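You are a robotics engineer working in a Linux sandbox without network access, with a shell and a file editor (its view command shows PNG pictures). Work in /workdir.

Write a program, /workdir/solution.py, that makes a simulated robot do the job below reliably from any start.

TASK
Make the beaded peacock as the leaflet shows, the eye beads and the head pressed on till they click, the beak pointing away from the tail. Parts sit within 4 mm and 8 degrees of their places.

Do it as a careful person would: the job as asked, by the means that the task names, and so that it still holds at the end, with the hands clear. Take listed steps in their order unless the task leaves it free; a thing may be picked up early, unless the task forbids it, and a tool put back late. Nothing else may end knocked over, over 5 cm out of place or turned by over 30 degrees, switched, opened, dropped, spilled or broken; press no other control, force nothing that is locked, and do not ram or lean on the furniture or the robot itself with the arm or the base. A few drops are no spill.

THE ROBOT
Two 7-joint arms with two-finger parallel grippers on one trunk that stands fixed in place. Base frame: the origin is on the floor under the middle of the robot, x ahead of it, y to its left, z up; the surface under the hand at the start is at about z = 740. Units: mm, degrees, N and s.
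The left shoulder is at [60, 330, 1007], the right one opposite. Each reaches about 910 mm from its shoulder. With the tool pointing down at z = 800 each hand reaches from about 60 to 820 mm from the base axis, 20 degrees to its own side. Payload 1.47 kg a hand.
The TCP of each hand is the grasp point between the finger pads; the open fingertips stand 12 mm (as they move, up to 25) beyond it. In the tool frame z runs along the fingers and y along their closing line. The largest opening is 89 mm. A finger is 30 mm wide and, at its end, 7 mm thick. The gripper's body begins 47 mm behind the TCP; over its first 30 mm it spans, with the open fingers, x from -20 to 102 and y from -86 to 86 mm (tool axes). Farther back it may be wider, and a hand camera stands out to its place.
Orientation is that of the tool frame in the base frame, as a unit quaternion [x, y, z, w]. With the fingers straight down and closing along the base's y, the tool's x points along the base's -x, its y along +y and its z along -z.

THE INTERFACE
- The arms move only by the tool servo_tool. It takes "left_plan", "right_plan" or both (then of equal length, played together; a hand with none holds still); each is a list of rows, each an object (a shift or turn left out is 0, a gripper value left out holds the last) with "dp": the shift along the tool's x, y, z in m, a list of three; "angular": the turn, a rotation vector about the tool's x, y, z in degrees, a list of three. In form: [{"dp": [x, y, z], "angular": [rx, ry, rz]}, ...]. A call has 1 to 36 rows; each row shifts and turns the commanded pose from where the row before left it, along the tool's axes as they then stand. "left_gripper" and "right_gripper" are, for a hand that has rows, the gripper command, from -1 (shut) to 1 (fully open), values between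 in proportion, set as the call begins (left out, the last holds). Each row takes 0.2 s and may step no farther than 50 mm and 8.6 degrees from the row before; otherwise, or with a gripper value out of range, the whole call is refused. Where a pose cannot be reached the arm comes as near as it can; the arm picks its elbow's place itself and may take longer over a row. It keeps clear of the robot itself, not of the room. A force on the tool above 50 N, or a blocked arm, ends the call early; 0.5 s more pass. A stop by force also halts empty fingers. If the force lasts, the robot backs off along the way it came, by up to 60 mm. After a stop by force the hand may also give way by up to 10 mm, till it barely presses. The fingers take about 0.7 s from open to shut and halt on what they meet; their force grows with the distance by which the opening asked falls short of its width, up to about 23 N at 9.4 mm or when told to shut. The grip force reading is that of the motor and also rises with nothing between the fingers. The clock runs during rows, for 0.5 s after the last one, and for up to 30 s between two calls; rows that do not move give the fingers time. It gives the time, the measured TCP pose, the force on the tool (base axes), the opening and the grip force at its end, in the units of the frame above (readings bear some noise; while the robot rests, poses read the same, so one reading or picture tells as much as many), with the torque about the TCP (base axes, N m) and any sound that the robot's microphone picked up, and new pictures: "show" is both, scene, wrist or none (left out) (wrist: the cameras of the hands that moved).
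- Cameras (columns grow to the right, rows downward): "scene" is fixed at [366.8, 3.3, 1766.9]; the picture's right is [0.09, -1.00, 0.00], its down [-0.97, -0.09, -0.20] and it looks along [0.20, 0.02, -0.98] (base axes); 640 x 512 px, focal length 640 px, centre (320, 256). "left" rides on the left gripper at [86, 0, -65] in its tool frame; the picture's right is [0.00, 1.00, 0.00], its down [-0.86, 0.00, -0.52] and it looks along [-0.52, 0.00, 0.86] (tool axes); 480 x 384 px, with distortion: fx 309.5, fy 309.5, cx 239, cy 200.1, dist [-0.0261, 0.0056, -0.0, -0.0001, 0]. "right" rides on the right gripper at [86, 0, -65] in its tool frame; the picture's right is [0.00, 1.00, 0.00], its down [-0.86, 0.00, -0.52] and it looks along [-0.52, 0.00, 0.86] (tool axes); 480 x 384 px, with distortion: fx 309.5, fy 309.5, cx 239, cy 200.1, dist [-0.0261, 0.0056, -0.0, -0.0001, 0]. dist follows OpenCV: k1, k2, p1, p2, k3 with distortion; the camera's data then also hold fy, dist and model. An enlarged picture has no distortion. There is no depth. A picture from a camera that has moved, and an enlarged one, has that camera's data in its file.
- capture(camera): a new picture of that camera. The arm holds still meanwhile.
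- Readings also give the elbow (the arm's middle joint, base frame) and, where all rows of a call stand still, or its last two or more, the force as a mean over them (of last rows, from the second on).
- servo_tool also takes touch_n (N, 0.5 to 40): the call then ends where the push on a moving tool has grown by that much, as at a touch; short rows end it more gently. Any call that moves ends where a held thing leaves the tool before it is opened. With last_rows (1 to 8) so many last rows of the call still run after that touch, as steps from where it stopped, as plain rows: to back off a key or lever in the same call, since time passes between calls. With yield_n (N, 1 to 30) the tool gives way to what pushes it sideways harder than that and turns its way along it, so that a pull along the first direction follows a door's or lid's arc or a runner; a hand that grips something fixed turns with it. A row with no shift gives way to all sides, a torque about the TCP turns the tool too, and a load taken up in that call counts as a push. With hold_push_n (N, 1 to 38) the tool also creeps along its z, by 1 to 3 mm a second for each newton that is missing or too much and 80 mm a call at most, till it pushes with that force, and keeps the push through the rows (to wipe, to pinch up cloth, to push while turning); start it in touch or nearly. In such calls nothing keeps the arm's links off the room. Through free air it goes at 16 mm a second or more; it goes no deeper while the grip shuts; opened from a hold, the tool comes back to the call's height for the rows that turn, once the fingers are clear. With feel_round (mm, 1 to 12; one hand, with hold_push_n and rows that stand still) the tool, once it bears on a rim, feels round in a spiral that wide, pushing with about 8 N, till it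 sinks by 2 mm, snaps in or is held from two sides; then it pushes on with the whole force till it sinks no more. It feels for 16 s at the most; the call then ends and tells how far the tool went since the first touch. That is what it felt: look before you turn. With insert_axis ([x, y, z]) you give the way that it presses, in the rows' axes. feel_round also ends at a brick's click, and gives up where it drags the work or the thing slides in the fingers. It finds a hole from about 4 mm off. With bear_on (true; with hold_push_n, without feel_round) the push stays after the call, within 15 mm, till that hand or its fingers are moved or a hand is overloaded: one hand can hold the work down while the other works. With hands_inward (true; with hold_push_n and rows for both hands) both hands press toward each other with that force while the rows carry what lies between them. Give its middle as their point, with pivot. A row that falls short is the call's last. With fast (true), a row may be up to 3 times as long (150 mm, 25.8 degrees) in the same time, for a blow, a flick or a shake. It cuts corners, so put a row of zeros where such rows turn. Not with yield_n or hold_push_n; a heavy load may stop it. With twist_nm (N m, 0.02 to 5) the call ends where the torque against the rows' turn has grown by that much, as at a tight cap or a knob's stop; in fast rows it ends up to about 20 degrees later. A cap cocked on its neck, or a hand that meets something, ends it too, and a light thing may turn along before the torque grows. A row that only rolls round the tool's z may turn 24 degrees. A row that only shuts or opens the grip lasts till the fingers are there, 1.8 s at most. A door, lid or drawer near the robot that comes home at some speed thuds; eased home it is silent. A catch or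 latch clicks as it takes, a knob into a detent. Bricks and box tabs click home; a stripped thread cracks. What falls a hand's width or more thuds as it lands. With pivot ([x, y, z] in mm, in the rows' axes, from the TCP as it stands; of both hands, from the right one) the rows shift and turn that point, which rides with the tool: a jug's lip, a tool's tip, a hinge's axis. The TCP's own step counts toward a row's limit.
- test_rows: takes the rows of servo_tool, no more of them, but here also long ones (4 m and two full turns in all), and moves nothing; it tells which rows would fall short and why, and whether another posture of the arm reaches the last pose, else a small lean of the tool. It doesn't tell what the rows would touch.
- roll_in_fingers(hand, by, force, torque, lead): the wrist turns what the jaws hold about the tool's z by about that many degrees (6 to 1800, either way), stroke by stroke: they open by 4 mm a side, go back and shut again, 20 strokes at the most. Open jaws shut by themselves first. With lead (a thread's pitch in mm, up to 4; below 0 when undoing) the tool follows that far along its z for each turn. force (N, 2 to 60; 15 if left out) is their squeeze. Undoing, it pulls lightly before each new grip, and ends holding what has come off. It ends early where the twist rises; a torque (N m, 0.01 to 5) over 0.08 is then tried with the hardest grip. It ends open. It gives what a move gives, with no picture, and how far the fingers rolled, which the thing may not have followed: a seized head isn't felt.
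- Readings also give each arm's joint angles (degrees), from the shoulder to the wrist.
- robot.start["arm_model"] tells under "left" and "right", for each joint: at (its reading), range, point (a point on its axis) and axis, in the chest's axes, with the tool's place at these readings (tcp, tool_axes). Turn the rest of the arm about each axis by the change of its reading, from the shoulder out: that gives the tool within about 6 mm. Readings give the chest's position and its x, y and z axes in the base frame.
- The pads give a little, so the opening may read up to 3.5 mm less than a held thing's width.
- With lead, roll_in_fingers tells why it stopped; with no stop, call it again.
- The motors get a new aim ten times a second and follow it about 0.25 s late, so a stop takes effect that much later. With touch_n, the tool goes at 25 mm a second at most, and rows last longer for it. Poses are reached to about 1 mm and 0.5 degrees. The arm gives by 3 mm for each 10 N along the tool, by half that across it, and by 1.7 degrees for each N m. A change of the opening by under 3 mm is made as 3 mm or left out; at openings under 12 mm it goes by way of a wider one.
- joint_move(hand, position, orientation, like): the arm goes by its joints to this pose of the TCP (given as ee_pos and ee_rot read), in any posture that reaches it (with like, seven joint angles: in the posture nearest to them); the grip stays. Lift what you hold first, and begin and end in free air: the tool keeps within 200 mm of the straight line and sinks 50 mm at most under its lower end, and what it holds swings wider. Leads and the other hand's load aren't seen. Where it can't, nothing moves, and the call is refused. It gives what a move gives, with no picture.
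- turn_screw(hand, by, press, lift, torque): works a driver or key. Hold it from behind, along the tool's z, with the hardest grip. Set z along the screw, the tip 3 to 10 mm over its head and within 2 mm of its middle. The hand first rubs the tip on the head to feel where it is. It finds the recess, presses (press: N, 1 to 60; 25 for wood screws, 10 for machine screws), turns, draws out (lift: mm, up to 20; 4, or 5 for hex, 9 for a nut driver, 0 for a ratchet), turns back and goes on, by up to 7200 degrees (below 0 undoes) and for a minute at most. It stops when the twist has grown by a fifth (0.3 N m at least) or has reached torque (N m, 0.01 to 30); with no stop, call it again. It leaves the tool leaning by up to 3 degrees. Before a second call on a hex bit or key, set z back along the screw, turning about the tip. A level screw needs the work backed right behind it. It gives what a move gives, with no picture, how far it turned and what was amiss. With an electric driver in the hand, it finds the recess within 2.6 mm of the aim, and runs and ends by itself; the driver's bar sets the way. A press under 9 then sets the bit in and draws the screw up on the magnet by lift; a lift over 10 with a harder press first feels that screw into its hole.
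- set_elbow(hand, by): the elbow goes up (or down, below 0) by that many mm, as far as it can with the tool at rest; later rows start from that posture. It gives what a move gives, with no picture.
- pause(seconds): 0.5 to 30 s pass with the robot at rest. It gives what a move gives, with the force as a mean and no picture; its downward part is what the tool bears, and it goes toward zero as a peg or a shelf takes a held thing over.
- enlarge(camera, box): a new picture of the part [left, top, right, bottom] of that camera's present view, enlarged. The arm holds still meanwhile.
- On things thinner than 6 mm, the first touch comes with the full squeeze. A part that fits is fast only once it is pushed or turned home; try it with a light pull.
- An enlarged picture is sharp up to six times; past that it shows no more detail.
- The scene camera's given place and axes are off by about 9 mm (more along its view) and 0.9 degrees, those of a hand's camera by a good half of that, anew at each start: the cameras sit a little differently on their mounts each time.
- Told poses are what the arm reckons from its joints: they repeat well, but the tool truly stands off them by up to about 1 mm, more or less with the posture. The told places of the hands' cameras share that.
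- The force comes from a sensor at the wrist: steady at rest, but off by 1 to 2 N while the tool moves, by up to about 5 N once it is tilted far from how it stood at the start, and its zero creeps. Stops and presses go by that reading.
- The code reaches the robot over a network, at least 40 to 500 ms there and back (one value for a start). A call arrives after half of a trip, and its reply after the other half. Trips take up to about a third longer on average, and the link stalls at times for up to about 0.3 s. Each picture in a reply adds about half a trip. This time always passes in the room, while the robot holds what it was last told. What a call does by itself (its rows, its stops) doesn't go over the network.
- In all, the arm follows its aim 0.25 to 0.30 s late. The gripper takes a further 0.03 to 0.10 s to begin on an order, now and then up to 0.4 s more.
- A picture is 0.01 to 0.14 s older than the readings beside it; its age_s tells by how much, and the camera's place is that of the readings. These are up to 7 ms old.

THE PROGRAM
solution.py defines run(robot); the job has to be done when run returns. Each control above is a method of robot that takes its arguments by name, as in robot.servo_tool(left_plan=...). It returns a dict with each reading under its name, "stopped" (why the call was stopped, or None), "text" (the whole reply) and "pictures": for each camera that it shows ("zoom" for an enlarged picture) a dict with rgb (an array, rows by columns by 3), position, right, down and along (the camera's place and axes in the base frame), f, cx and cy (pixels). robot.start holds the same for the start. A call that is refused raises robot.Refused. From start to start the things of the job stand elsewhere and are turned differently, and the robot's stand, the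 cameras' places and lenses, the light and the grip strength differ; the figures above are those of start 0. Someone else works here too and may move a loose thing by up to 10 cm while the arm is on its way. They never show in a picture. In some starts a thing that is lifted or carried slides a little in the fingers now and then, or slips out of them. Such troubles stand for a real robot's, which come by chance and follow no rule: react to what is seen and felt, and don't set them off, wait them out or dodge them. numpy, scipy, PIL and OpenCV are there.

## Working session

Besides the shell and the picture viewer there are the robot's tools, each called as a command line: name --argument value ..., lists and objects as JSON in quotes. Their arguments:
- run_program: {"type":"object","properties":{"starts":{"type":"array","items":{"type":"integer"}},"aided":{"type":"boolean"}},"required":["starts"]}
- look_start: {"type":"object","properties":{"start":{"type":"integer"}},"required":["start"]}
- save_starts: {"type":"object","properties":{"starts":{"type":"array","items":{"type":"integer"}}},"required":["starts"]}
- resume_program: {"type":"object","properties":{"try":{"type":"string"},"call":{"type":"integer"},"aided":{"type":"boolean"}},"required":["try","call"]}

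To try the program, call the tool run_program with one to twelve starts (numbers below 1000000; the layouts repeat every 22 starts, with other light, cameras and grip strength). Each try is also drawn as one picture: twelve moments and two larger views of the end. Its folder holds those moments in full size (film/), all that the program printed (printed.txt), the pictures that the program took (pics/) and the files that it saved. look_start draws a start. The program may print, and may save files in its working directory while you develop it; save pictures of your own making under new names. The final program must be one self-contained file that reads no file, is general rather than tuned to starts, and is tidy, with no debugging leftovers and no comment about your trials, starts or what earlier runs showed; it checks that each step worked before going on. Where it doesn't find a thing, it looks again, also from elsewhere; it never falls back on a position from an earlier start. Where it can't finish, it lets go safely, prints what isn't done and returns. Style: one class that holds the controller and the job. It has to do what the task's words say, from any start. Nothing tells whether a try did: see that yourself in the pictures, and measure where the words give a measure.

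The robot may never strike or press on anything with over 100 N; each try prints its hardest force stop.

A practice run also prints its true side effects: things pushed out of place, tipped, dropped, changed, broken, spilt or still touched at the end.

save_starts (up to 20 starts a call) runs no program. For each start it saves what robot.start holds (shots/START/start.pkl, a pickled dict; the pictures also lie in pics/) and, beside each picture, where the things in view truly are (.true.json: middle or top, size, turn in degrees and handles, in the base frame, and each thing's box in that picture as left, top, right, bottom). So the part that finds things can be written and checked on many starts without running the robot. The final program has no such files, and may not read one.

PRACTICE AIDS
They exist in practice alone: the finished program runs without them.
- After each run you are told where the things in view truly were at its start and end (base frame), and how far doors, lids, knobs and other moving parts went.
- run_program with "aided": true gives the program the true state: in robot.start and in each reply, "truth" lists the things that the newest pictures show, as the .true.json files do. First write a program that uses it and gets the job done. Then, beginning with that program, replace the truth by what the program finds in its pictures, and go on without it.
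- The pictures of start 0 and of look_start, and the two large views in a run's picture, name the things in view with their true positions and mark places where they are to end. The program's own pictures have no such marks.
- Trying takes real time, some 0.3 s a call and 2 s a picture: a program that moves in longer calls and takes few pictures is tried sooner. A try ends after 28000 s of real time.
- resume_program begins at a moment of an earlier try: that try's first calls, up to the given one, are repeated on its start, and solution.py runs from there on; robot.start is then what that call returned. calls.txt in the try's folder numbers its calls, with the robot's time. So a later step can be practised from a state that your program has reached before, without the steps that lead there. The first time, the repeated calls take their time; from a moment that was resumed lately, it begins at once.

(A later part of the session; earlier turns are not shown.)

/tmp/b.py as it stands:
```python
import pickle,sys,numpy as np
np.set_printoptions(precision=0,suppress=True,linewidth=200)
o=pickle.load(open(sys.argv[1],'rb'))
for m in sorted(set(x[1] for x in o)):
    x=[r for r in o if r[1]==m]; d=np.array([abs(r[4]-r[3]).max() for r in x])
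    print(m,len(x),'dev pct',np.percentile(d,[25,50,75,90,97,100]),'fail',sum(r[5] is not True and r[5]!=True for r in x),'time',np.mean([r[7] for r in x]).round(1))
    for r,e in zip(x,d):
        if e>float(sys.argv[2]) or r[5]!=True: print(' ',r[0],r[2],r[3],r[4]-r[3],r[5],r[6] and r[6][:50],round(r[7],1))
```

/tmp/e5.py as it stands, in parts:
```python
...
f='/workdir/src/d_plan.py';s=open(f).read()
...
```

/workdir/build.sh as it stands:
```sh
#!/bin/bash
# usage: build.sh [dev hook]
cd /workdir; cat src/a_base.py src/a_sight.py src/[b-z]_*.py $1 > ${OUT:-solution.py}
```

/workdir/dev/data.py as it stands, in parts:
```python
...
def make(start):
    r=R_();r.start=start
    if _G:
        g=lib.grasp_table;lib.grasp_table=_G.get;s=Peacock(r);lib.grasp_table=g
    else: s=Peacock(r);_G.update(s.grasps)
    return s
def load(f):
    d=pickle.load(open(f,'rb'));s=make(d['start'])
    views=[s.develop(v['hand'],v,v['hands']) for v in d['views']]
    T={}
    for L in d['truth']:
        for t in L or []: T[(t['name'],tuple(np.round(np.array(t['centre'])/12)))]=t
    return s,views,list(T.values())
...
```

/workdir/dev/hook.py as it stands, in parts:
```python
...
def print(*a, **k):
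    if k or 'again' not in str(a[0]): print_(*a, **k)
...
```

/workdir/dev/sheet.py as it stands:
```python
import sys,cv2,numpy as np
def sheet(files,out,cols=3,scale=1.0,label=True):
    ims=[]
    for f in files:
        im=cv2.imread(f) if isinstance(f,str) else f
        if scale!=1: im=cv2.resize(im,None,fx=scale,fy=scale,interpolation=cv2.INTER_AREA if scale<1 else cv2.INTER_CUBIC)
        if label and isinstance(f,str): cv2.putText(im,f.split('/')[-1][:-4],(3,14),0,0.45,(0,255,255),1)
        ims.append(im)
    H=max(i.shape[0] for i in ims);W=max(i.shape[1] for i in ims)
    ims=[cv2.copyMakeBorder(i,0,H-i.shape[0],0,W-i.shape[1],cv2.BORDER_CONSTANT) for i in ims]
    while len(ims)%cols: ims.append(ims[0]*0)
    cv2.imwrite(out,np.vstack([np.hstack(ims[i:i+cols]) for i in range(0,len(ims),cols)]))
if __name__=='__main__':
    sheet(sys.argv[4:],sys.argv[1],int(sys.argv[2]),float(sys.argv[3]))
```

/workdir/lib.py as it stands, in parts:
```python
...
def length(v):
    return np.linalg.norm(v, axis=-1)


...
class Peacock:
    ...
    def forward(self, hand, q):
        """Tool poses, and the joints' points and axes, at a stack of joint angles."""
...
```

resume_program --try "033_start131" --call 620

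```text
start 131: the program ran to its end; ended at 3331 s after 1414 calls; force stops 6, the hardest at 95 N; side effects: none; picture: runs/040_start131/film.png
truly, at the start (base frame, mm): peacock plinth middle [637.0, 141.0, 785.0], turned -21.0 degrees; quill middle [751.0, 469.0, 799.0], turned 86.0 degrees; large navy silk bead middle [582.0, 497.0, 757.0], turned -66.0 degrees; quill middle [747.0, 427.0, 799.0], turned 86.0 degrees; large teal silk bead middle [581.0, 424.0, 757.0], turned 136.0 degrees; quill middle [744.0, 385.0, 799.0], turned 86.0 degrees; large navy silk bead middle [652.0, 361.0, 766.0], turned 86.0 degrees; quill middle [741.0, 343.0, 799.0], turned 86.0 degrees; large teal silk bead middle [582.0, 294.0, 757.0], turned 17.0 degrees; quill middle [738.0, 301.0, 799.0], turned 86.0 degrees; large navy silk bead middle [697.0, 341.0, 766.0], turned 14.0 degrees; lapis body bead middle [646.0, -260.0, 761.0], turned 32.0 degrees; eye bead middle [695.0, -185.0, 762.0], turned 164.0 degrees; eye bead middle [805.0, -74.0, 753.0], turned 34.0 degrees; eye bead middle [578.0, -132.0, 753.0], turned 123.0 degrees; eye bead middle [805.0, -145.0, 753.0], turned 32.0 degrees
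truly, at the end (base frame, mm): peacock plinth middle [637.0, 141.0, 785.0], turned -21.0 degrees; quill middle [646.0, 165.0, 846.0], turned 52.0 degrees; large navy silk bead middle [589.0, 190.0, 839.0], turned -118.0 degrees; large teal silk bead middle [679.0, 153.0, 858.0], turned 103.0 degrees; quill middle [602.0, 184.0, 826.0], turned -102.0 degrees; large navy silk bead middle [645.0, 165.0, 865.0], turned -3.0 degrees; lapis body bead middle [646.0, -260.0, 761.0], turned 32.0 degrees; eye bead middle [563.0, 201.0, 866.0], turned -94.0 degrees; eye bead middle [451.0, -33.0, 754.0], turned -53.0 degrees; eye bead middle [731.0, 135.0, 866.0], turned 160.0 degrees; eye bead middle [694.0, 148.0, 895.0], turned 175.0 degrees; eye bead middle [598.0, 183.0, 895.0], turned -72.0 degrees; peacock head middle [574.0, -62.0, 749.0], turned 140.0 degrees; eye bead board middle [680.0, -110.0, 748.0], turned -90.0 degrees; quill board middle [692.0, 389.0, 753.0], turned -94.0 degrees; polishing cloth middle [630.0, 700.0, 758.0], its own corners [[682.0, 776.0, 741.0], [630.0, 783.0, 748.0], [607.0, 606.0, 741.0], [712.0, 687.0, 753.0]], 29% lying open
```

```bash
cd /workdir && ./build.sh && python3 /tmp/b.py runs/040_start131/moves.pkl 20 | cut -c1-190 | head -70
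```

```text
back 123 dev pct [ 0.  1.  3.  9. 25. 41.] fail 17 time 1.4
  145 [ 13.  51. -42.  98. -27. -62.  78.] [  5.  35. -35. 109. -21. -41.  62.] [  3.   7.  -2.  -5.  -2. -10.   7.] False stopped (right hand): the arm was blocked; the com 1.2
  145 [  8.  42. -37. 104. -24. -51.  68.] [ -4.  18. -26. 120. -15. -20.  44.] [ 11.  23. -10. -15.  -8. -30.  23.] False stopped (right hand): the arm was blocked; the com 1.0
  145 [  7.  42. -36. 104. -23. -50.  67.] [ -2.  23. -28. 116. -16. -27.  49.] [  9.  18.  -9. -11.  -6. -22.  18.] False stopped (right hand): the arm was blocked; the com 0.9
  145 [  8.  41. -36. 105. -22. -49.  67.] [-11.   5. -19. 128. -10.  -3.  30.] [ 17.  32. -15. -20. -12. -41.  33.] False stopped (right hand): the arm was blocked; the com 1.2
  145 [  6.  37. -34. 108. -22. -44.  63.] [ -3.  20. -26. 119. -16. -22.  46.] [  6.  12.  -4.  -8.  -5. -16.  12.] False stopped (right hand): the arm was blocked (forearm 1.1
  145 [  3.  32. -30. 111. -20. -38.  58.] [-12.   3. -17. 130. -10.  -0.  28.] [ 22.  10. -17.  -7.  -7.  -5.   8.] False stopped (right hand): the force on the tool passed 1.6
  145 [ 10.  12. -34. 122. -17.  -5.  36.] [-21. -15.  -9. 141.  -4.  22.  11.] [-2. -0.  5. -0. -9. -0.  6.] False None 1.3
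  155 [ 50.  56. -63.  99. 117.   2. -28.] [ 34.  38. -50. 109.  93.  10. -23.] [ 1.  0.  1. -0. -1. -2.  1.] False None 1.3
  155 [ 34.  38. -50. 109.  92.   8. -22.] [ 18.  21. -38. 120.  70.  18. -19.] [ 3.  0.  2.  0. -8. -5.  4.] False None 1.2
  155 [ 21.  21. -36. 120.  62.  13. -15.] [  2.   3. -26. 130.  48.  27. -15.] [ 2.  1.  0. -0. -5.  0.  2.] False None 1.3
  251 [ 76.  72. -66. 141.   9. -37.  73.] [ 56.  53. -55. 143.   6. -21.  60.] [ 0. -1. -0. -1.  2. -1. -2.] False None 1.2
  251 [ 56.  52. -55. 142.   8. -21.  58.] [ 34.  32. -41. 145.   5.  -5.  43.] [ 15.  11. -11.  -3.  -2. -12.  13.] False stopped (right hand): the force on the tool passed 1.1
  449 [ 46.  55. -75. 122.  -6. -35.  44.] [ 27.  35. -58. 129.  -6. -15.  34.] [ 13.  15. -12.  -5.  -0. -14.   8.] False stopped (right hand): the force on the tool passed 1.2
  449 [ 41.  50. -70. 124.  -6. -30.  42.] [  8.  13. -39. 137.  -3.   4.  20.] [ 31.  30. -27. -11.  -2. -27.  18.] False stopped (right hand): the force on the tool passed 1.1
  449 [ 39.  43. -66. 125.  -5. -23.  38.] [ 16.  18. -44. 134.  -3.  -1.  23.] [ 20.  16. -17.  -7.  -6. -12.  15.] False stopped (right hand): the force on the tool passed 1.2
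  449 [ 37.  34. -61. 127.  -9. -13.  38.] [ -7.  -7. -23. 143.  -0.  21.   8.] [ 40.  34. -34. -13. -11. -26.  29.] False stopped (right hand): the force on the tool passed 1.2
  449 [ 33.  27. -57. 129. -11.  -5.  37.] [ 12.   8. -38. 137.  -6.  11.  23.] [ 5.  1. -3. -1. -8. -0.  6.] False None 1.2
lim17 387 dev pct [ 1.  1.  3.  5.  9. 54.] fail 0 time 1.4
  13 [  14.   18.  -15.   90. -133.  -67.   -7.] [ 11.  27.  -7. 110. -69. -70.  10.] [ 40.  17. -54.  -4.  18. -22.  16.] True None 2.6
  187 [ 15.  32. -14. 105. -81. -51. -23.] [ -6.  34.  -2. 129. -25. -66. -33.] [ 39.  14. -48.  -3.   2. -11.  31.] True None 2.0
lim24 299 dev pct [ 1.  1.  2.  5.  8. 64.] fail 0 time 1.5
  15 [ -3.  27.   4. 127. -38. -46.  58.] [ 16.  44.   4. 107.   1. -57.  36.] [-40.  26.  64.  -1.   2.  -2. -59.] True None 2.6
  51 [  4.  24.  -2. 127. -12. -48. -14.] [ -0.  39.  -1. 118. -28. -71.   4.] [ 23.   4. -28.  -2.   4.  -6.  16.] True None 1.5
  351 [ -9.  23.   9. 113. -59. -28.  65.] [ 13.  37.   8. 102.  -5. -50.  42.] [ 21.   2. -30.  -1.  -3.  -1.  20.] True None 2.0
lim35 230 dev pct [ 1.  1.  3.  5. 12. 74.] fail 2 time 1.8
  213 [ 12.  30.   6. 119.  11. -38.  57.] [ 17.  41.   6. 117.  -1. -63.  95.] [ 71. -74. -74.  18.  12.  60. -59.] False stopped (right hand): the arm was blocked (forearm 3.6
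  423 [ 28.   5.   1. 145.  28. -38.   6.] [ 33.  15.   1. 148.  25. -70.  37.] [-23.   1.  24.  -1.   1.  -2.  -6.] True None 1.5
  479 [-16. -22.  -2. 152. -84. -36. 153.] [ -6.  29.   5. 123. -29. -56.  90.] [-46.  21.  63.   7.  18.  13. -53.] False stopped (right hand): the arm was blocked (forearm 3.2
lim70 374 dev pct [  1.   1.   3.   6.  34. 143.] fail 0 time 2.0
  3 [ 49.  23.   5. 110.  83. -57. -24.] [ 28.  26.   4. 117.  21. -55.   4.] [-43.  19.  60.  -4.   1. -10. -38.] True None 2.9
  85 [  5.  24.  -1. 109. -30. -10.  45.] [ -3.  38.  -0. 109. -61. -63.  76.] [ 27.   6. -34.  -3.   9. -13.  13.] True None 2.2
  87 [ 42.   6.   2. 142.  76. -44. -94.] [ 30.  48.  -4. 109.  31. -69. -81.] [-128. -143.  100.   12.  -19.   30.   95.] True None 4.7
  143 [ 23.   5.   0. 158.  15. -52.  12.] [ 36.  42.  -1. 107.  35. -64. -40.] [-129. -131.   92.   12.  -34.   28.  104.] True None 3.6
  145 [  8.  46.  -2.  77. -26.  -6.  87.] [-10.  53.  -1.  93. -57. -63.  68.] [ 32.  15. -50.  -6.  24. -21.  28.] True None 2.3
  155 [ 39.  14.   0. 132.  53. -49.  28.] [ 35.  53.   6.  84.  54. -68.  -2.] [ 46.  38. -93.  -6. 106.  53. -33.] True None 4.0
  217 [ 12.  18.   0. 129.  29. -24. -98.] [  17.   28.   -4.  134.  -16.  -70. -101.] [-124. -120.   92.   -5.   12.  -15.   87.] True None 4.7
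  250 [-12.  32.  -6.  97. -81. -62.  22.] [  2.  31.  -5. 113. -33. -56. -22.] [ 25.   6. -33.  -3.   1.  -7.  18.] True None 1.8
  251 [ -2.   4.   4. 141.  15. -18.  -6.] [ 34.  40.   1. 131.  24. -78.  -1.] [ 64.  56. -82.   9. -17.  26.  95.] True None 4.9
  265 [ 13.  20.   3. 118. -43.  -4.  52.] [  7.  30.   3. 120. -29. -53.  35.] [ 26.   4. -32.  -2.  -2.  -6.  17.] True None 1.9
  327 [ 10.  19.  -0. 126. -30. -36. -43.] [  8.  33.   0. 134.  -1. -74.   4.] [-60.  53.  84.   0.   0.   1. -84.] True None 2.9
  371 [ 18.  16.  -0. 126.   1. -31. -25.] [ 28.  34.   1. 125.  42. -68.   8.] [-24.   4.  28.  -2.  -4.  -8. -13.] True None 1.8
  439 [-11.  24.  -3. 126. -72. -58.  14.] [ -1.  28.  -1. 144. -19. -79. -15.] [ 59.  36. -71.  -4.  10. -12.  57.] True None 2.3
  447 [20. 27.  0. 99. 38. -5. 40.] [ 34.  34.   1. 110.  55. -64. -18.] [-122. -107.   95.   16.  -39.   41.   88.] True None 4.2
  449 [ 24.  14.   1. 123.  74. -44. -86.] [ 14.  29.  -0. 114.  11. -55. -35.] [ 51.  51. -96.   0. -22.   0.  97.] True None 4.4
  512 [ 14.   6.   3. 153.   2. -48.   7.] [ 35.  35.  -0. 106.  52. -55. -37.] [-26.   6.  34.  -3.  -6. -12. -15.] True None 2.0
```

```bash
cd /workdir && cat > /tmp/f.py <<'E'
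import sys;sys.path[:0]=['/workdir','/workdir/dev']
from data import *
np.set_printoptions(precision=0,suppress=True,linewidth=200)
s=make(pickle.load(open('shots/0/start.pkl','rb')));h='right'
o=[r for f in ('037','040') for r in pickle.load(open('runs/%s_start131/moves.pkl'%f,'rb')) if r[1] not in('rows','back')]
a,b,g=(np.array([r[k] for r in o]) for k in (2,3,4))
def low(q):
    p,R,pts,ax=s.forward(h,q); return p[:,2],pts[:,5,2],pts[:,3]
ta,wa,_=low(a);tb,wb,eb=low(b);tg,wg,eg=low(g)
elbow=length(eb-eg);bad=elbow>20
path=np.linspace(a,b,15);tp,wp,_=low(path.reshape(-1,7));tp=tp.reshape(15,-1).min(0);wp=wp.reshape(15,-1).min(0)
sink=np.minimum(np.minimum(ta,tb),wa)-wp
sinkg=np.minimum(np.minimum(ta,tb),wa)-wg
k=np.argsort(-sink)[:60]
for i in k: print('BAD' if bad[i] else '   ','sink %.0f got %.0f tcp %.0f'%(sink[i],sinkg[i],min(ta[i],tb[i])-tp[i]),'ta %.0f tb %.0f wa %.0f wb %.0f'%(ta[i],tb[i],wa[i],wb[i]),int(elbow[i]))
print(len(o),bad.sum(),'bad sinks',np.sort(sink[bad]))
print('tcp sinks',np.sort(np.minimum(ta,tb)-tp)[-10:], bad[np.argsort(np.minimum(ta,tb)-tp)[-10:]])
E
python3 /tmp/f.py
```

```text
BAD sink 78 got 10 tcp 0 ta 965 tb 960 wa 1044 wb 882 277
BAD sink 77 got 69 tcp 0 ta 1007 tb 993 wa 991 wb 914 68
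BAD sink 71 got 37 tcp 0 ta 1028 tb 1022 wa 1037 wb 951 221
BAD sink 66 got -3 tcp 0 ta 999 tb 977 wa 1028 wb 911 306
BAD sink 63 got -13 tcp 0 ta 968 tb 939 wa 1059 wb 875 333
BAD sink 59 got 22 tcp 0 ta 970 tb 970 wa 995 wb 912 241
    sink 57 got 57 tcp 0 ta 1012 tb 970 wa 982 wb 913 0
    sink 57 got 56 tcp 0 ta 994 tb 991 wa 982 wb 926 0
    sink 56 got 56 tcp 0 ta 1016 tb 1029 wa 1009 wb 953 1
BAD sink 55 got 42 tcp 0 ta 1056 tb 1058 wa 1071 wb 1001 67
    sink 54 got 54 tcp 0 ta 1065 tb 1054 wa 1040 wb 986 3
    sink 54 got 54 tcp 0 ta 926 tb 934 wa 911 wb 857 2
BAD sink 54 got -204 tcp 0 ta 962 tb 963 wa 983 wb 909 288
BAD sink 48 got 41 tcp 0 ta 1037 tb 976 wa 1052 wb 929 66
    sink 47 got 47 tcp 0 ta 1029 tb 949 wa 937 wb 890 0
    sink 46 got 45 tcp 0 ta 1010 tb 1028 wa 982 wb 936 1
BAD sink 40 got 28 tcp 0 ta 1058 tb 1015 wa 1139 wb 975 153
    sink 40 got 40 tcp 0 ta 1048 tb 1033 wa 1047 wb 993 2
    sink 40 got 37 tcp 0 ta 971 tb 977 wa 946 wb 906 2
BAD sink 39 got 9 tcp 1 ta 1024 tb 1033 wa 1103 wb 984 247
    sink 38 got 37 tcp 0 ta 962 tb 966 wa 975 wb 924 1
    sink 37 got 38 tcp 0 ta 1046 tb 991 wa 978 wb 941 2
BAD sink 37 got 21 tcp 0 ta 971 tb 953 wa 1042 wb 916 128
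    sink 35 got 34 tcp 0 ta 976 tb 953 wa 941 wb 905 2
BAD sink 35 got 10 tcp 0 ta 1001 tb 936 wa 1054 wb 901 128
    sink 34 got 32 tcp 0 ta 1037 tb 1035 wa 1003 wb 970 1
    sink 33 got 33 tcp 0 ta 1040 tb 1045 wa 1024 wb 991 3
    sink 32 got 31 tcp 0 ta 1036 tb 1003 wa 971 wb 939 1
BAD sink 30 got 3 tcp 0 ta 1046 tb 1086 wa 1081 wb 1016 132
    sink 29 got 28 tcp 0 ta 1031 tb 1036 wa 1036 wb 1002 2
    sink 29 got 30 tcp 0 ta 1045 tb 1023 wa 1044 wb 994 2
    sink 29 got 30 tcp 0 ta 1042 tb 1012 wa 1022 wb 983 0
    sink 29 got 29 tcp 0 ta 970 tb 976 wa 986 wb 941 2
    sink 28 got 28 tcp 0 ta 1064 tb 1012 wa 1015 wb 984 1
    sink 27 got 29 tcp 0 ta 977 tb 980 wa 976 wb 949 1
    sink 27 got 28 tcp 0 ta 1003 tb 958 wa 939 wb 912 1
BAD sink 27 got 24 tcp 0 ta 1003 tb 1034 wa 1038 wb 976 28
    sink 27 got 27 tcp 0 ta 1003 tb 1023 wa 999 wb 972 4
BAD sink 27 got -43 tcp 0 ta 965 tb 1014 wa 988 wb 938 265
    sink 26 got 26 tcp 0 ta 1039 tb 947 wa 1062 wb 920 0
    sink 26 got 24 tcp 0 ta 979 tb 980 wa 948 wb 922 1
    sink 26 got 26 tcp 0 ta 1009 tb 984 wa 1029 wb 959 1
    sink 25 got 25 tcp 0 ta 1133 tb 1134 wa 1112 wb 1087 0
    sink 25 got 25 tcp 0 ta 1107 tb 1095 wa 1115 wb 1069 2
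    sink 25 got 25 tcp 0 ta 994 tb 1009 wa 995 wb 968 1
    sink 25 got 23 tcp 0 ta 1009 tb 1024 wa 969 wb 944 2
    sink 25 got 24 tcp 0 ta 1001 tb 1025 wa 963 wb 938 3
    sink 24 got 23 tcp 0 ta 1064 tb 1065 wa 1089 wb 1040 1
    sink 23 got 23 tcp 0 ta 970 tb 983 wa 978 wb 947 3
    sink 23 got 22 tcp 0 ta 995 tb 994 wa 1012 wb 971 1
    sink 22 got 22 tcp 0 ta 991 tb 1011 wa 983 wb 961 2
    sink 22 got 21 tcp 0 ta 993 tb 993 wa 974 wb 952 2
    sink 21 got 19 tcp 0 ta 1012 tb 1038 wa 1048 wb 991 6
    sink 21 got 22 tcp 0 ta 1037 tb 1014 wa 1013 wb 992 1
    sink 21 got 16 tcp 0 ta 1011 tb 1068 wa 1028 wb 995 4
    sink 21 got 21 tcp 0 ta 966 tb 971 wa 988 wb 945 0
BAD sink 19 got -20 tcp 0 ta 943 tb 982 wa 968 wb 923 173
    sink 19 got 19 tcp 0 ta 973 tb 939 wa 998 wb 920 2
    sink 19 got 20 tcp 0 ta 1038 tb 990 wa 952 wb 933 0
    sink 19 got 20 tcp 0 ta 988 tb 994 wa 963 wb 944 0
1480 26 bad sinks [-48. -11.  -2.   5.   7.  12.  15.  17.  19.  19.  27.  27.  30.  35.  37.  39.  40.  48.  54.  55.  59.  63.  66.  71.  77.  78.]
tcp sinks [24. 26. 27. 30. 32. 38. 40. 45. 46. 55.] [False False False False False False False False False False]
```

```bash
cd /workdir && cat > /tmp/g.py <<'E'
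import sys;sys.path[:0]=['/workdir','/workdir/dev']
from data import *
from itertools import combinations
np.set_printoptions(precision=0,suppress=True,linewidth=200)
s=make(pickle.load(open('shots/0/start.pkl','rb')));h='right'
o=[r for f in ('037','040') for r in pickle.load(open('runs/%s_start131/moves.pkl'%f,'rb')) if r[1] not in('rows','back')]
a,b,g=(np.array([r[k] for r in o]) for k in (2,3,4))
def Zs(q):
    p,R,pts,ax=s.forward(h,q)
    return np.c_[p[:,2],pts[:,5,2],(p-247*R[:,:,2])[:,2],(p-150*R[:,:,2])[:,2],(p+R@[86,0,-65])[:,2],(pts[:,5]+38*ax[:,5])[:,2],pts[:,3,2]],pts[:,3]
names='tcp j6 knuckle flange cam housing elbow'.split()
A,_=Zs(a);B,eb=Zs(b);G,eg=Zs(g);el=length(eb-eg);bad=el>20
for i in np.flatnonzero(bad): print(int(el[i]),A[i,:6],B[i,:6],G[i,[1,5]],b[i],(b-a)[i])
def score(f):
    t=np.sort(f[bad]); return [(int(t[k]),int((f[~bad]>=t[k]).sum())) for k in (0,2,5)]
print('dj6z',score(A[:,1]-B[:,1]),'\nrel',score((A[:,1]-A[:,0])-(B[:,1]-B[:,0])),'\nbelow',score(B[:,0]-B[:,1]),'\nj6',score(-b[:,5]),'\nj2',score((b-a)[:,1]),'\nj246',score((b-a)[:,[1,3,5]]@[1,1,1]))
E
python3 /tmp/g.py
```

```text
150 [1028. 1135. 1192. 1127. 1135. 1136.] [1076. 1015. 1090. 1085. 1159. 1008.] [1028. 1054.] [-10.  18.   2. 130. -22. -57.  34.] [ -6.  14.   4.   5. -24. -59.  37.]
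194 [1008. 1104. 1159. 1100. 1015. 1116.] [1077.  990. 1066. 1070. 1011.  990.] [1123. 1089.] [  13.    5.   -1.  157.   -0.  -75. -137.] [  3.   9.  -6.  16. -28. -65.   4.]
132 [1046. 1081. 1126. 1095. 1140. 1108.] [1086. 1016. 1090. 1088. 1169. 1025.] [1042. 1072.] [ 28.  26.   4. 117.  21. -55.   4.] [-21.   4.  -1.   7. -62.   2.  29.]
124 [1054. 1244. 1244. 1169. 1097. 1220.] [1090. 1050. 1106. 1100. 1167. 1024.] [1067. 1035.] [ 11.  27.  -7. 110. -69. -70.  10.] [-3.  9.  8. 20. 64. -3. 17.]
173 [ 943.  968. 1036.  999. 1025.  959.] [ 982.  923.  999.  992. 1053.  926.] [963. 997.] [ 16.  44.   4. 107.   1. -57.  36.] [ 19.  16.   1. -20.  39. -11. -22.]
68 [1007.  991. 1064. 1042. 1100.  987.] [ 993.  914.  989.  991. 1077.  907.] [922. 905.] [ -0.  39.  -1. 118. -28. -71.   4.] [ -4.  15.   2.  -9. -16. -23.  18.]
80 [ 983. 1070. 1126. 1070. 1087. 1056.] [ 997.  965. 1030. 1017. 1064.  946.] [975. 950.] [ -3.  38.  -0. 109. -61. -63.  76.] [ -8.  13.   1.  -0. -30. -53.  31.]
277 [ 965. 1044. 1095. 1044. 1040. 1063.] [960. 882. 957. 959. 987. 889.] [950. 912.] [ 30.  48.  -4. 109.  31. -69. -81.] [-12.  41.  -5. -32. -45. -25.  13.]
265 [ 965.  988. 1058. 1021. 1066.  990.] [1014.  938. 1011. 1012. 1092.  949.] [1008.  970.] [ 36.  42.  -1. 107.  35. -64. -40.] [ 13.  37.  -2. -52.  21. -12. -52.]
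128 [1001. 1054. 1115. 1070. 1068. 1039.] [ 936.  901.  967.  955. 1010.  883.] [926. 894.] [-10.  53.  -1.  93. -57. -63.  68.] [-18.   7.   1.  17. -31. -57. -19.]
221 [1028. 1037. 1101. 1073. 1094. 1054.] [1022.  951. 1011. 1016. 1089.  974.] [ 985. 1021.] [ 35.  53.   6.  84.  54. -68.  -2.] [ -4.  38.   5. -48.   1. -19. -29.]
128 [ 971. 1042. 1083. 1039. 1020. 1015.] [ 953.  916.  990.  976. 1027.  911.] [931. 908.] [ -6.  34.  -2. 129. -25. -66. -33.] [-20.   2.  13.  24.  56. -15. -10.]
288 [ 962.  983. 1053. 1017. 1019.  988.] [963. 909. 984. 976. 956. 911.] [1166. 1190.] [ 17.  41.   6. 117.  -1. -63.  95.] [  6.  11.   1.  -2. -12. -25.  38.]
327 [ 939. 1024. 1083. 1026.  990. 1034.] [1000.  941. 1016. 1010.  977.  936.] [1021.  983.] [  17.   28.   -4.  134.  -16.  -70. -101.] [  6.  10.  -5.   5. -46. -46.  -3.]
67 [1056. 1071. 1116. 1092. 1143. 1042.] [1058. 1001. 1072. 1067. 1125.  988.] [1014.  991.] [  2.  31.  -5. 113. -33. -56. -22.] [ 15.  -2.   0.  16.  49.   5. -44.]
333 [ 968. 1059. 1119. 1059. 1075. 1065.] [ 939.  875.  951.  946. 1028.  878.] [951. 913.] [ 34.  40.   1. 131.  24. -78.  -1.] [ 36.  35.  -4. -10.   9. -61.   5.]
62 [ 930. 1062. 1104. 1035. 1035. 1045.] [1011.  978. 1051. 1035. 1100.  970.] [987. 968.] [  7.  30.   3. 120. -29. -53.  35.] [ -6.  10.  -0.   2.  14. -49. -18.]
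306 [ 999. 1028. 1094. 1057. 1062. 1017.] [ 977.  911.  987.  983. 1065.  911.] [ 980. 1018.] [  8.  33.   0. 134.  -1. -74.   4.] [ -3.  13.   0.   8.  30. -38.  47.]
53 [1013. 1067. 1120. 1078. 1111. 1046.] [1091. 1006. 1082. 1086. 1151. 1007.] [1012.  999.] [ 13.  37.   8. 102.  -5. -50.  42.] [ 22.  14.  -2. -11.  54. -22. -23.]
66 [1037. 1052. 1124. 1089. 1133. 1053.] [ 976.  929. 1002.  992. 1062.  938.] [935. 952.] [ 28.  34.   1. 125.  42. -68.   8.] [ 10.  18.   2.  -1.  41. -37.  33.]
28 [1003. 1038. 1105. 1065. 1102. 1047.] [1034.  976. 1051. 1044. 1099.  981.] [979. 988.] [ 33.  15.   1. 148.  25. -70.  37.] [  5.   9.  -1.   3.  -3. -32.  31.]
241 [ 970.  995. 1056. 1022. 1070.  977.] [ 970.  912.  987.  981. 1056.  910.] [948. 916.] [ -1.  28.  -1. 144. -19. -79. -15.] [  9.   4.   2.  17.  54. -21. -30.]
247 [1024. 1103. 1156. 1104. 1076. 1122.] [1033.  984. 1051. 1044. 1122. 1003.] [1014.  982.] [ 34.  34.   1. 110.  55. -64. -18.] [ 14.   7.   1.  12.  17. -59. -58.]
258 [1029. 1079. 1128. 1089. 1115. 1104.] [1095. 1013. 1089. 1091. 1169. 1018.] [1090. 1052.] [ 14.  29.  -0. 114.  11. -55. -35.] [-10.  14.  -2.  -9. -63. -10.  51.]
153 [1058. 1139. 1173. 1127. 1083. 1110.] [1015.  975. 1049. 1036. 1041.  968.] [ 988. 1012.] [ -6.  29.   5. 123. -29. -56.  90.] [  9.  51.   7. -29.  55. -19. -63.]
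73 [ 988. 1002. 1073. 1040. 1090. 1003.] [1032.  999. 1065. 1052. 1125. 1018.] [1011. 1037.] [ 35.  35.  -0. 106.  52. -55. -37.] [ 21.  29.  -3. -47.  50.  -6. -45.]
dj6z [(3, 747), (49, 267), (64, 155)] 
rel [(47, 362), (63, 230), (80, 152)] 
below [(32, 54), (33, 53), (40, 39)] 
j6 [(50, 148), (54, 109), (55, 101)] 
j2 [(-1, 858), (3, 537), (7, 332)] 
j246 [(-40, 1403), (-39, 1397), (-35, 1363)]
```

```bash
cd /workdir && cat build.sh && wc -l src/*.py && cat src/e_move.py
```

```text
#!/bin/bash
# usage: build.sh [dev hook]
cd /workdir; cat src/a_base.py src/a_sight.py src/[b-z]_*.py $1 > ${OUT:-solution.py}
   293 src/a_base.py
   313 src/a_sight.py
    36 src/b_init.py
   135 src/c_arm.py
   249 src/d_plan.py
   200 src/e_move.py
   253 src/f_see.py
   694 src/g_job.py
  2173 total

    # ---------------------------------------------------------------- motion

    def pose(self, hand):
        return np.array(self.now[hand + "_ee_pos"], float), Rotation.from_quat(self.now[hand + "_ee_rot"]).as_matrix()

    def joints(self, hand):
        return np.array(self.now[hand + "_joint angles"], float)

    def opening(self, hand):
        return self.now[hand + "_opening"]

    def force(self, hand):
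        return np.array(self.now[hand + "_wrist_force"], float)

    def note(self, hand, reply, p, R):
        """Takes in a reply. Rows count from the commanded pose, which a stop or a shortfall resets."""
        self.now = reply
        self.heard += str(reply.get("heard") or "")
        at, axes = self.pose(hand)
        slack = 2.5 + 0.4 * length(self.force(hand))
        kept = not reply["stopped"] and length(at - p) < slack and length(turn_vector(axes @ R.T)) < slack / 2
        self.aim[hand] = (p, R) if kept else (at, axes)
        return kept

    def follow(self, hand, points, turns, opening=None, **options):
        """Moves the tool through a row of poses; tells whether it got to the last."""
        start, axes = self.aim[hand]
        before = np.vstack([axes[None], turns[:-1]]).transpose(0, 2, 1)
        shifts, swings = apply(before, np.diff(points, axis=0, prepend=[start])) / 1000, turn_vector(before @ turns)
        options[hand + "_plan"] = [{"dp": dp.tolist(), "angular": swing.tolist()} for dp, swing in zip(shifts, swings)]
        if opening is not None:
            options[hand + "_gripper"] = float(np.clip(opening / 44.5 - 1, -1, 1))
        try:
            return self.note(hand, self.robot.servo_tool(**options), points[-1], turns[-1])
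        except self.robot.Refused:
            return False

    def glide(self, hand, p, R=None, step=40.0, **options):
        """Moves the tool in a straight line, by about `step` a row."""
        start, axes = self.aim[hand]
        swing = turn_vector(axes.T @ (axes if R is None else R))
        count = int(np.clip(np.ceil(max(length(p - start) / step, length(swing) / 7)), 1, 36))
        shares = np.arange(1, count + 1)[:, None] / count
        return self.follow(hand, start + shares * (p - start), axes @ turn(shares * swing), **options)

    def shift(self, hand, by, **options):
        return self.glide(hand, self.aim[hand][0] + by, **options)

    def steer(self, hand, p, R, **options):
        """Glides so that the measured pose, not the commanded one, ends at (p, R)."""
        (at, axes), (aim, aim_axes) = self.pose(hand), self.aim[hand]
        return self.glide(hand, aim + p - at, R @ axes.T @ aim_axes, **options)

    def set_opening(self, hand, opening):
        """Opens or shuts the fingers and waits till they stand."""
        for _ in range(4):
            before = self.opening(hand)
            self.follow(hand, *(np.array([value] * 4) for value in self.aim[hand]), opening=opening)
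            if (abs(self.opening(hand) - opening) < 2 or abs(self.opening(hand) - before) < 1
                    or self.now[hand + "_gripper_force"] > 15):
                break

    def surroundings(self, hand):
        """The obstacles for a moving arm, the other arm and its load among them."""
        world, other = self.obstacles(), OTHER[hand]
        balls = [world.balls, self.arm_balls(other, self.joints(other)[None])[0], placed(HAND_BALLS, *self.pose(other))]
        if self.held[other]:
            balls.append(placed(FILLING[self.held[other].kind], *self.carried(other)))
        world.balls = np.vstack(balls)
        return world

    def carried(self, hand):
        """The pose of the part in a hand."""
        (p, R), (offset, axes) = self.pose(hand), self.held[hand].grip
        return p + R @ offset, R @ axes

    def freedom(self, hand, world, q, p, R):
        """The least gap between the world and the arm, its gripper and its load, along a path."""
        gap = np.minimum(self.clearance(world, p, R, self.opening(hand)),
                         self.ball_clearance(world, self.arm_balls(hand, q)) + 15)
        load = self.held[hand]
        if load:
            gap = np.minimum(gap, self.ball_clearance(world, placed(placed(FILLING[load.kind], *load.grip), p, R)))
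        return gap

    def exits(self, hand, world, q, p, R):
        """Points in the open that the tool reaches from p in a free, straight line."""
        inward = unit((self.arms[hand].points[0] - p) * [1, 1, 0])
        ways = [Z, -R[:, 2], unit(Z + 0.7 * inward), unit(Z - R[:, 2])]
        if self.held[hand]:
            ways.append(R @ self.held[hand].grip[1][:, 2])
        distances = np.r_[0:40:8, 40:200:20]
        found = {}
        for way in ways:
            points, axes = p + np.outer(distances, way), np.tile(R, (len(distances), 1, 1))
            angles, strain = self.inverse(hand, points, axes, q)
            gap = self.freedom(hand, world, angles, points, axes)
            free = np.cumprod((gap > min(gap[0] - 0.5, 4)) & (np.isfinite(strain) | (distances == 0)))
            clear = np.flatnonzero(free & (gap > OPEN_AIR))
            for i in clear[[0, len(clear) // 3, -1]] if len(clear) else []:
                found[tuple(points[i].round())] = Record(distance=distances[i], p=points[i], q=angles[i])
        return list(found.values())

    def swing_is_free(self, hand, world, start, end):
        """Whether the straight way between two postures stays in the open, or at least makes for it."""
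        q = np.linspace(start, end, int(abs(end - start).max() / 3) + 8)
        p, R = self.forward(hand, q)[:2]
        gap = self.freedom(hand, world, q, p, R)
        return (gap > np.minimum(OPEN_AIR - 6, gap[0] - 1 + 0.2 * length(p - p[0]))).all()

    def detours(self, hand, start, end):
        """Postures to go by on the way between two others: home, and places above and short of the straight way."""
        q = start + np.repeat([0.5, 0.25, 0.75, 0, 1], 6)[:, None] * (end - start)
        p, R = self.forward(hand, q)[:2]
        inward = unit((self.arms[hand].points[0] - p) * [1, 1, 0])
        up, back = np.tile([(70, 0), (70, 80), (0, 120), (150, 0), (150, 120), (80, 200)], (5, 1)).T[..., None]
        q, strain = self.inverse(hand, p + up * Z + back * inward, R, q)
        return [*q[np.isfinite(strain)], self.arms[hand].home.q]

    def swing(self, hand, q):
        """Goes straight by the joints to a posture, in stages so short that the arm keeps to that way."""
        start = self.joints(hand)
        stages = np.linspace(start, q, int(abs(q - start).max() / 70) + 2)
        for last, stage in zip(stages, stages[1:]):
            p, R = self.forward(hand, np.linspace(last, stage, 37)[1:])[:2]
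            try:
                reply = self.robot.joint_move(hand=hand, position=p[-1].tolist(), like=stage.tolist(),
                                              orientation=Rotation.from_matrix(R[-1]).as_quat().tolist())
                there = self.note(hand, reply, p[-1], R[-1])
            except self.robot.Refused:
                there = self.follow(hand, p, R)
            if not there:
                return False
        return True

    def travel(self, hand, p, R, q):
        """Brings the tool to a pose: straight out into the open, across by the joints, and straight in."""
        world, here = self.surroundings(hand), self.joints(hand)
        outs = self.exits(hand, world, here, *self.aim[hand]) or [Record(distance=0, q=here)]
        pairs = sorted(((out, into) for out in outs for into in self.exits(hand, world, q, p, R)),
                       key=lambda pair: pair[0].distance + pair[1].distance)
        routes = [(out, [], into) for out, into in pairs[:40]]
        routes += [(out, [via], into) for out, into in pairs[::max(1, len(pairs) // 3)]
                   for via in self.detours(hand, out.q, into.q)]
        for out, vias, into in routes:
            stops = [out.q, *vias, into.q]
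            if all(self.swing_is_free(hand, world, a, b) for a, b in zip(stops, stops[1:])):
                return ((not out.distance or self.glide(hand, out.p))
                        and all(self.swing(hand, stop) for stop in stops[1:])
                        and (not into.distance or self.glide(hand, p, R, step=5, touch_n=8)))
        return False

    def go_home(self, hand):
        home = self.arms[hand].home
        return length(self.pose(hand)[0] - home.p) < 5 or self.travel(hand, home.p, home.R, home.q)

    def clear_hands(self, hands=HANDS):
        """Brings hands home. Where one is hemmed in, the other gives way, and then it feels its way up."""
        for attempt in range(4):
            stuck = [hand for hand in hands if not self.go_home(hand)]
            if not stuck:
                return
            self.go_home(OTHER[stuck[0]])
            if attempt:
                self.shift(stuck[0], 30 * Z - 15 * self.pose(stuck[0])[1][:, 2], step=5, touch_n=6)

    # ---------------------------------------------------------------- placing the cameras

    def camera(self, hand, p, R):
        """The place and axes (right, down, along) of a hand's camera at a tool pose."""
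        place, axes = self.mounts[hand]
        return p + R @ place, R @ axes

    def bring_camera(self, hand, target, distances, cost_of, slopes=(20, 35, 50, 65, 80), keep_clear=()):
        """Points the hand's camera at the target from the free place whose `cost_of` is least."""
        ways = np.array([turn(Z, float(a)) @ turn(Y, 90.0 - slope) @ Z for slope in slopes
                         for a in range(0, 360, 15 if slope < 60 else 30)])
        eyes = np.vstack([target + d * ways for d in distances])
        cost = cost_of(eyes) + np.where(length(eyes - self.arms[hand].points[0]) < 860, 0, np.inf)
        order = np.argsort(cost)[:np.isfinite(cost).sum()]
        world, rolls = self.surroundings(hand), np.arange(0, 360, 45.0)
        world.balls = np.vstack([world.balls, *keep_clear])
        place, axes = self.mounts[hand]
        options = []
        for first in range(0, len(order), 60):
            batch = order[first:first + 60]
            if len(options) > 8 and cost[batch[0]] > min(option[0] for option in options) - 0.7:
                break
            R = (frame(target - eyes[batch], Y)[:, None] @ turn(Z, rolls) @ turn(X, -4.0) @ axes.T).reshape(-1, 3, 3)
            p, price = np.repeat(eyes[batch], len(rolls), 0) - R @ place, np.repeat(cost[batch], len(rolls))
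            keep = (R[:, 2, 2] < 0.1) & (self.ball_clearance(world, placed(HAND_BALLS, p, R)) > 0)
            if keep.any():
                p, R, price = p[keep], R[keep], price[keep]
                q, strain = self.inverse(hand, p, R)
                price += strain + abs(q - self.joints(hand)).max(1) / 150
                free = np.isfinite(price) & (self.freedom(hand, world, q, p, R) > OPEN_AIR + 3)
                options += zip(price[free], p[free], R[free], q[free])
        options.sort(key=lambda option: option[0])
        return any(self.travel(hand, *option[1:]) for option in options[:18:3])
```

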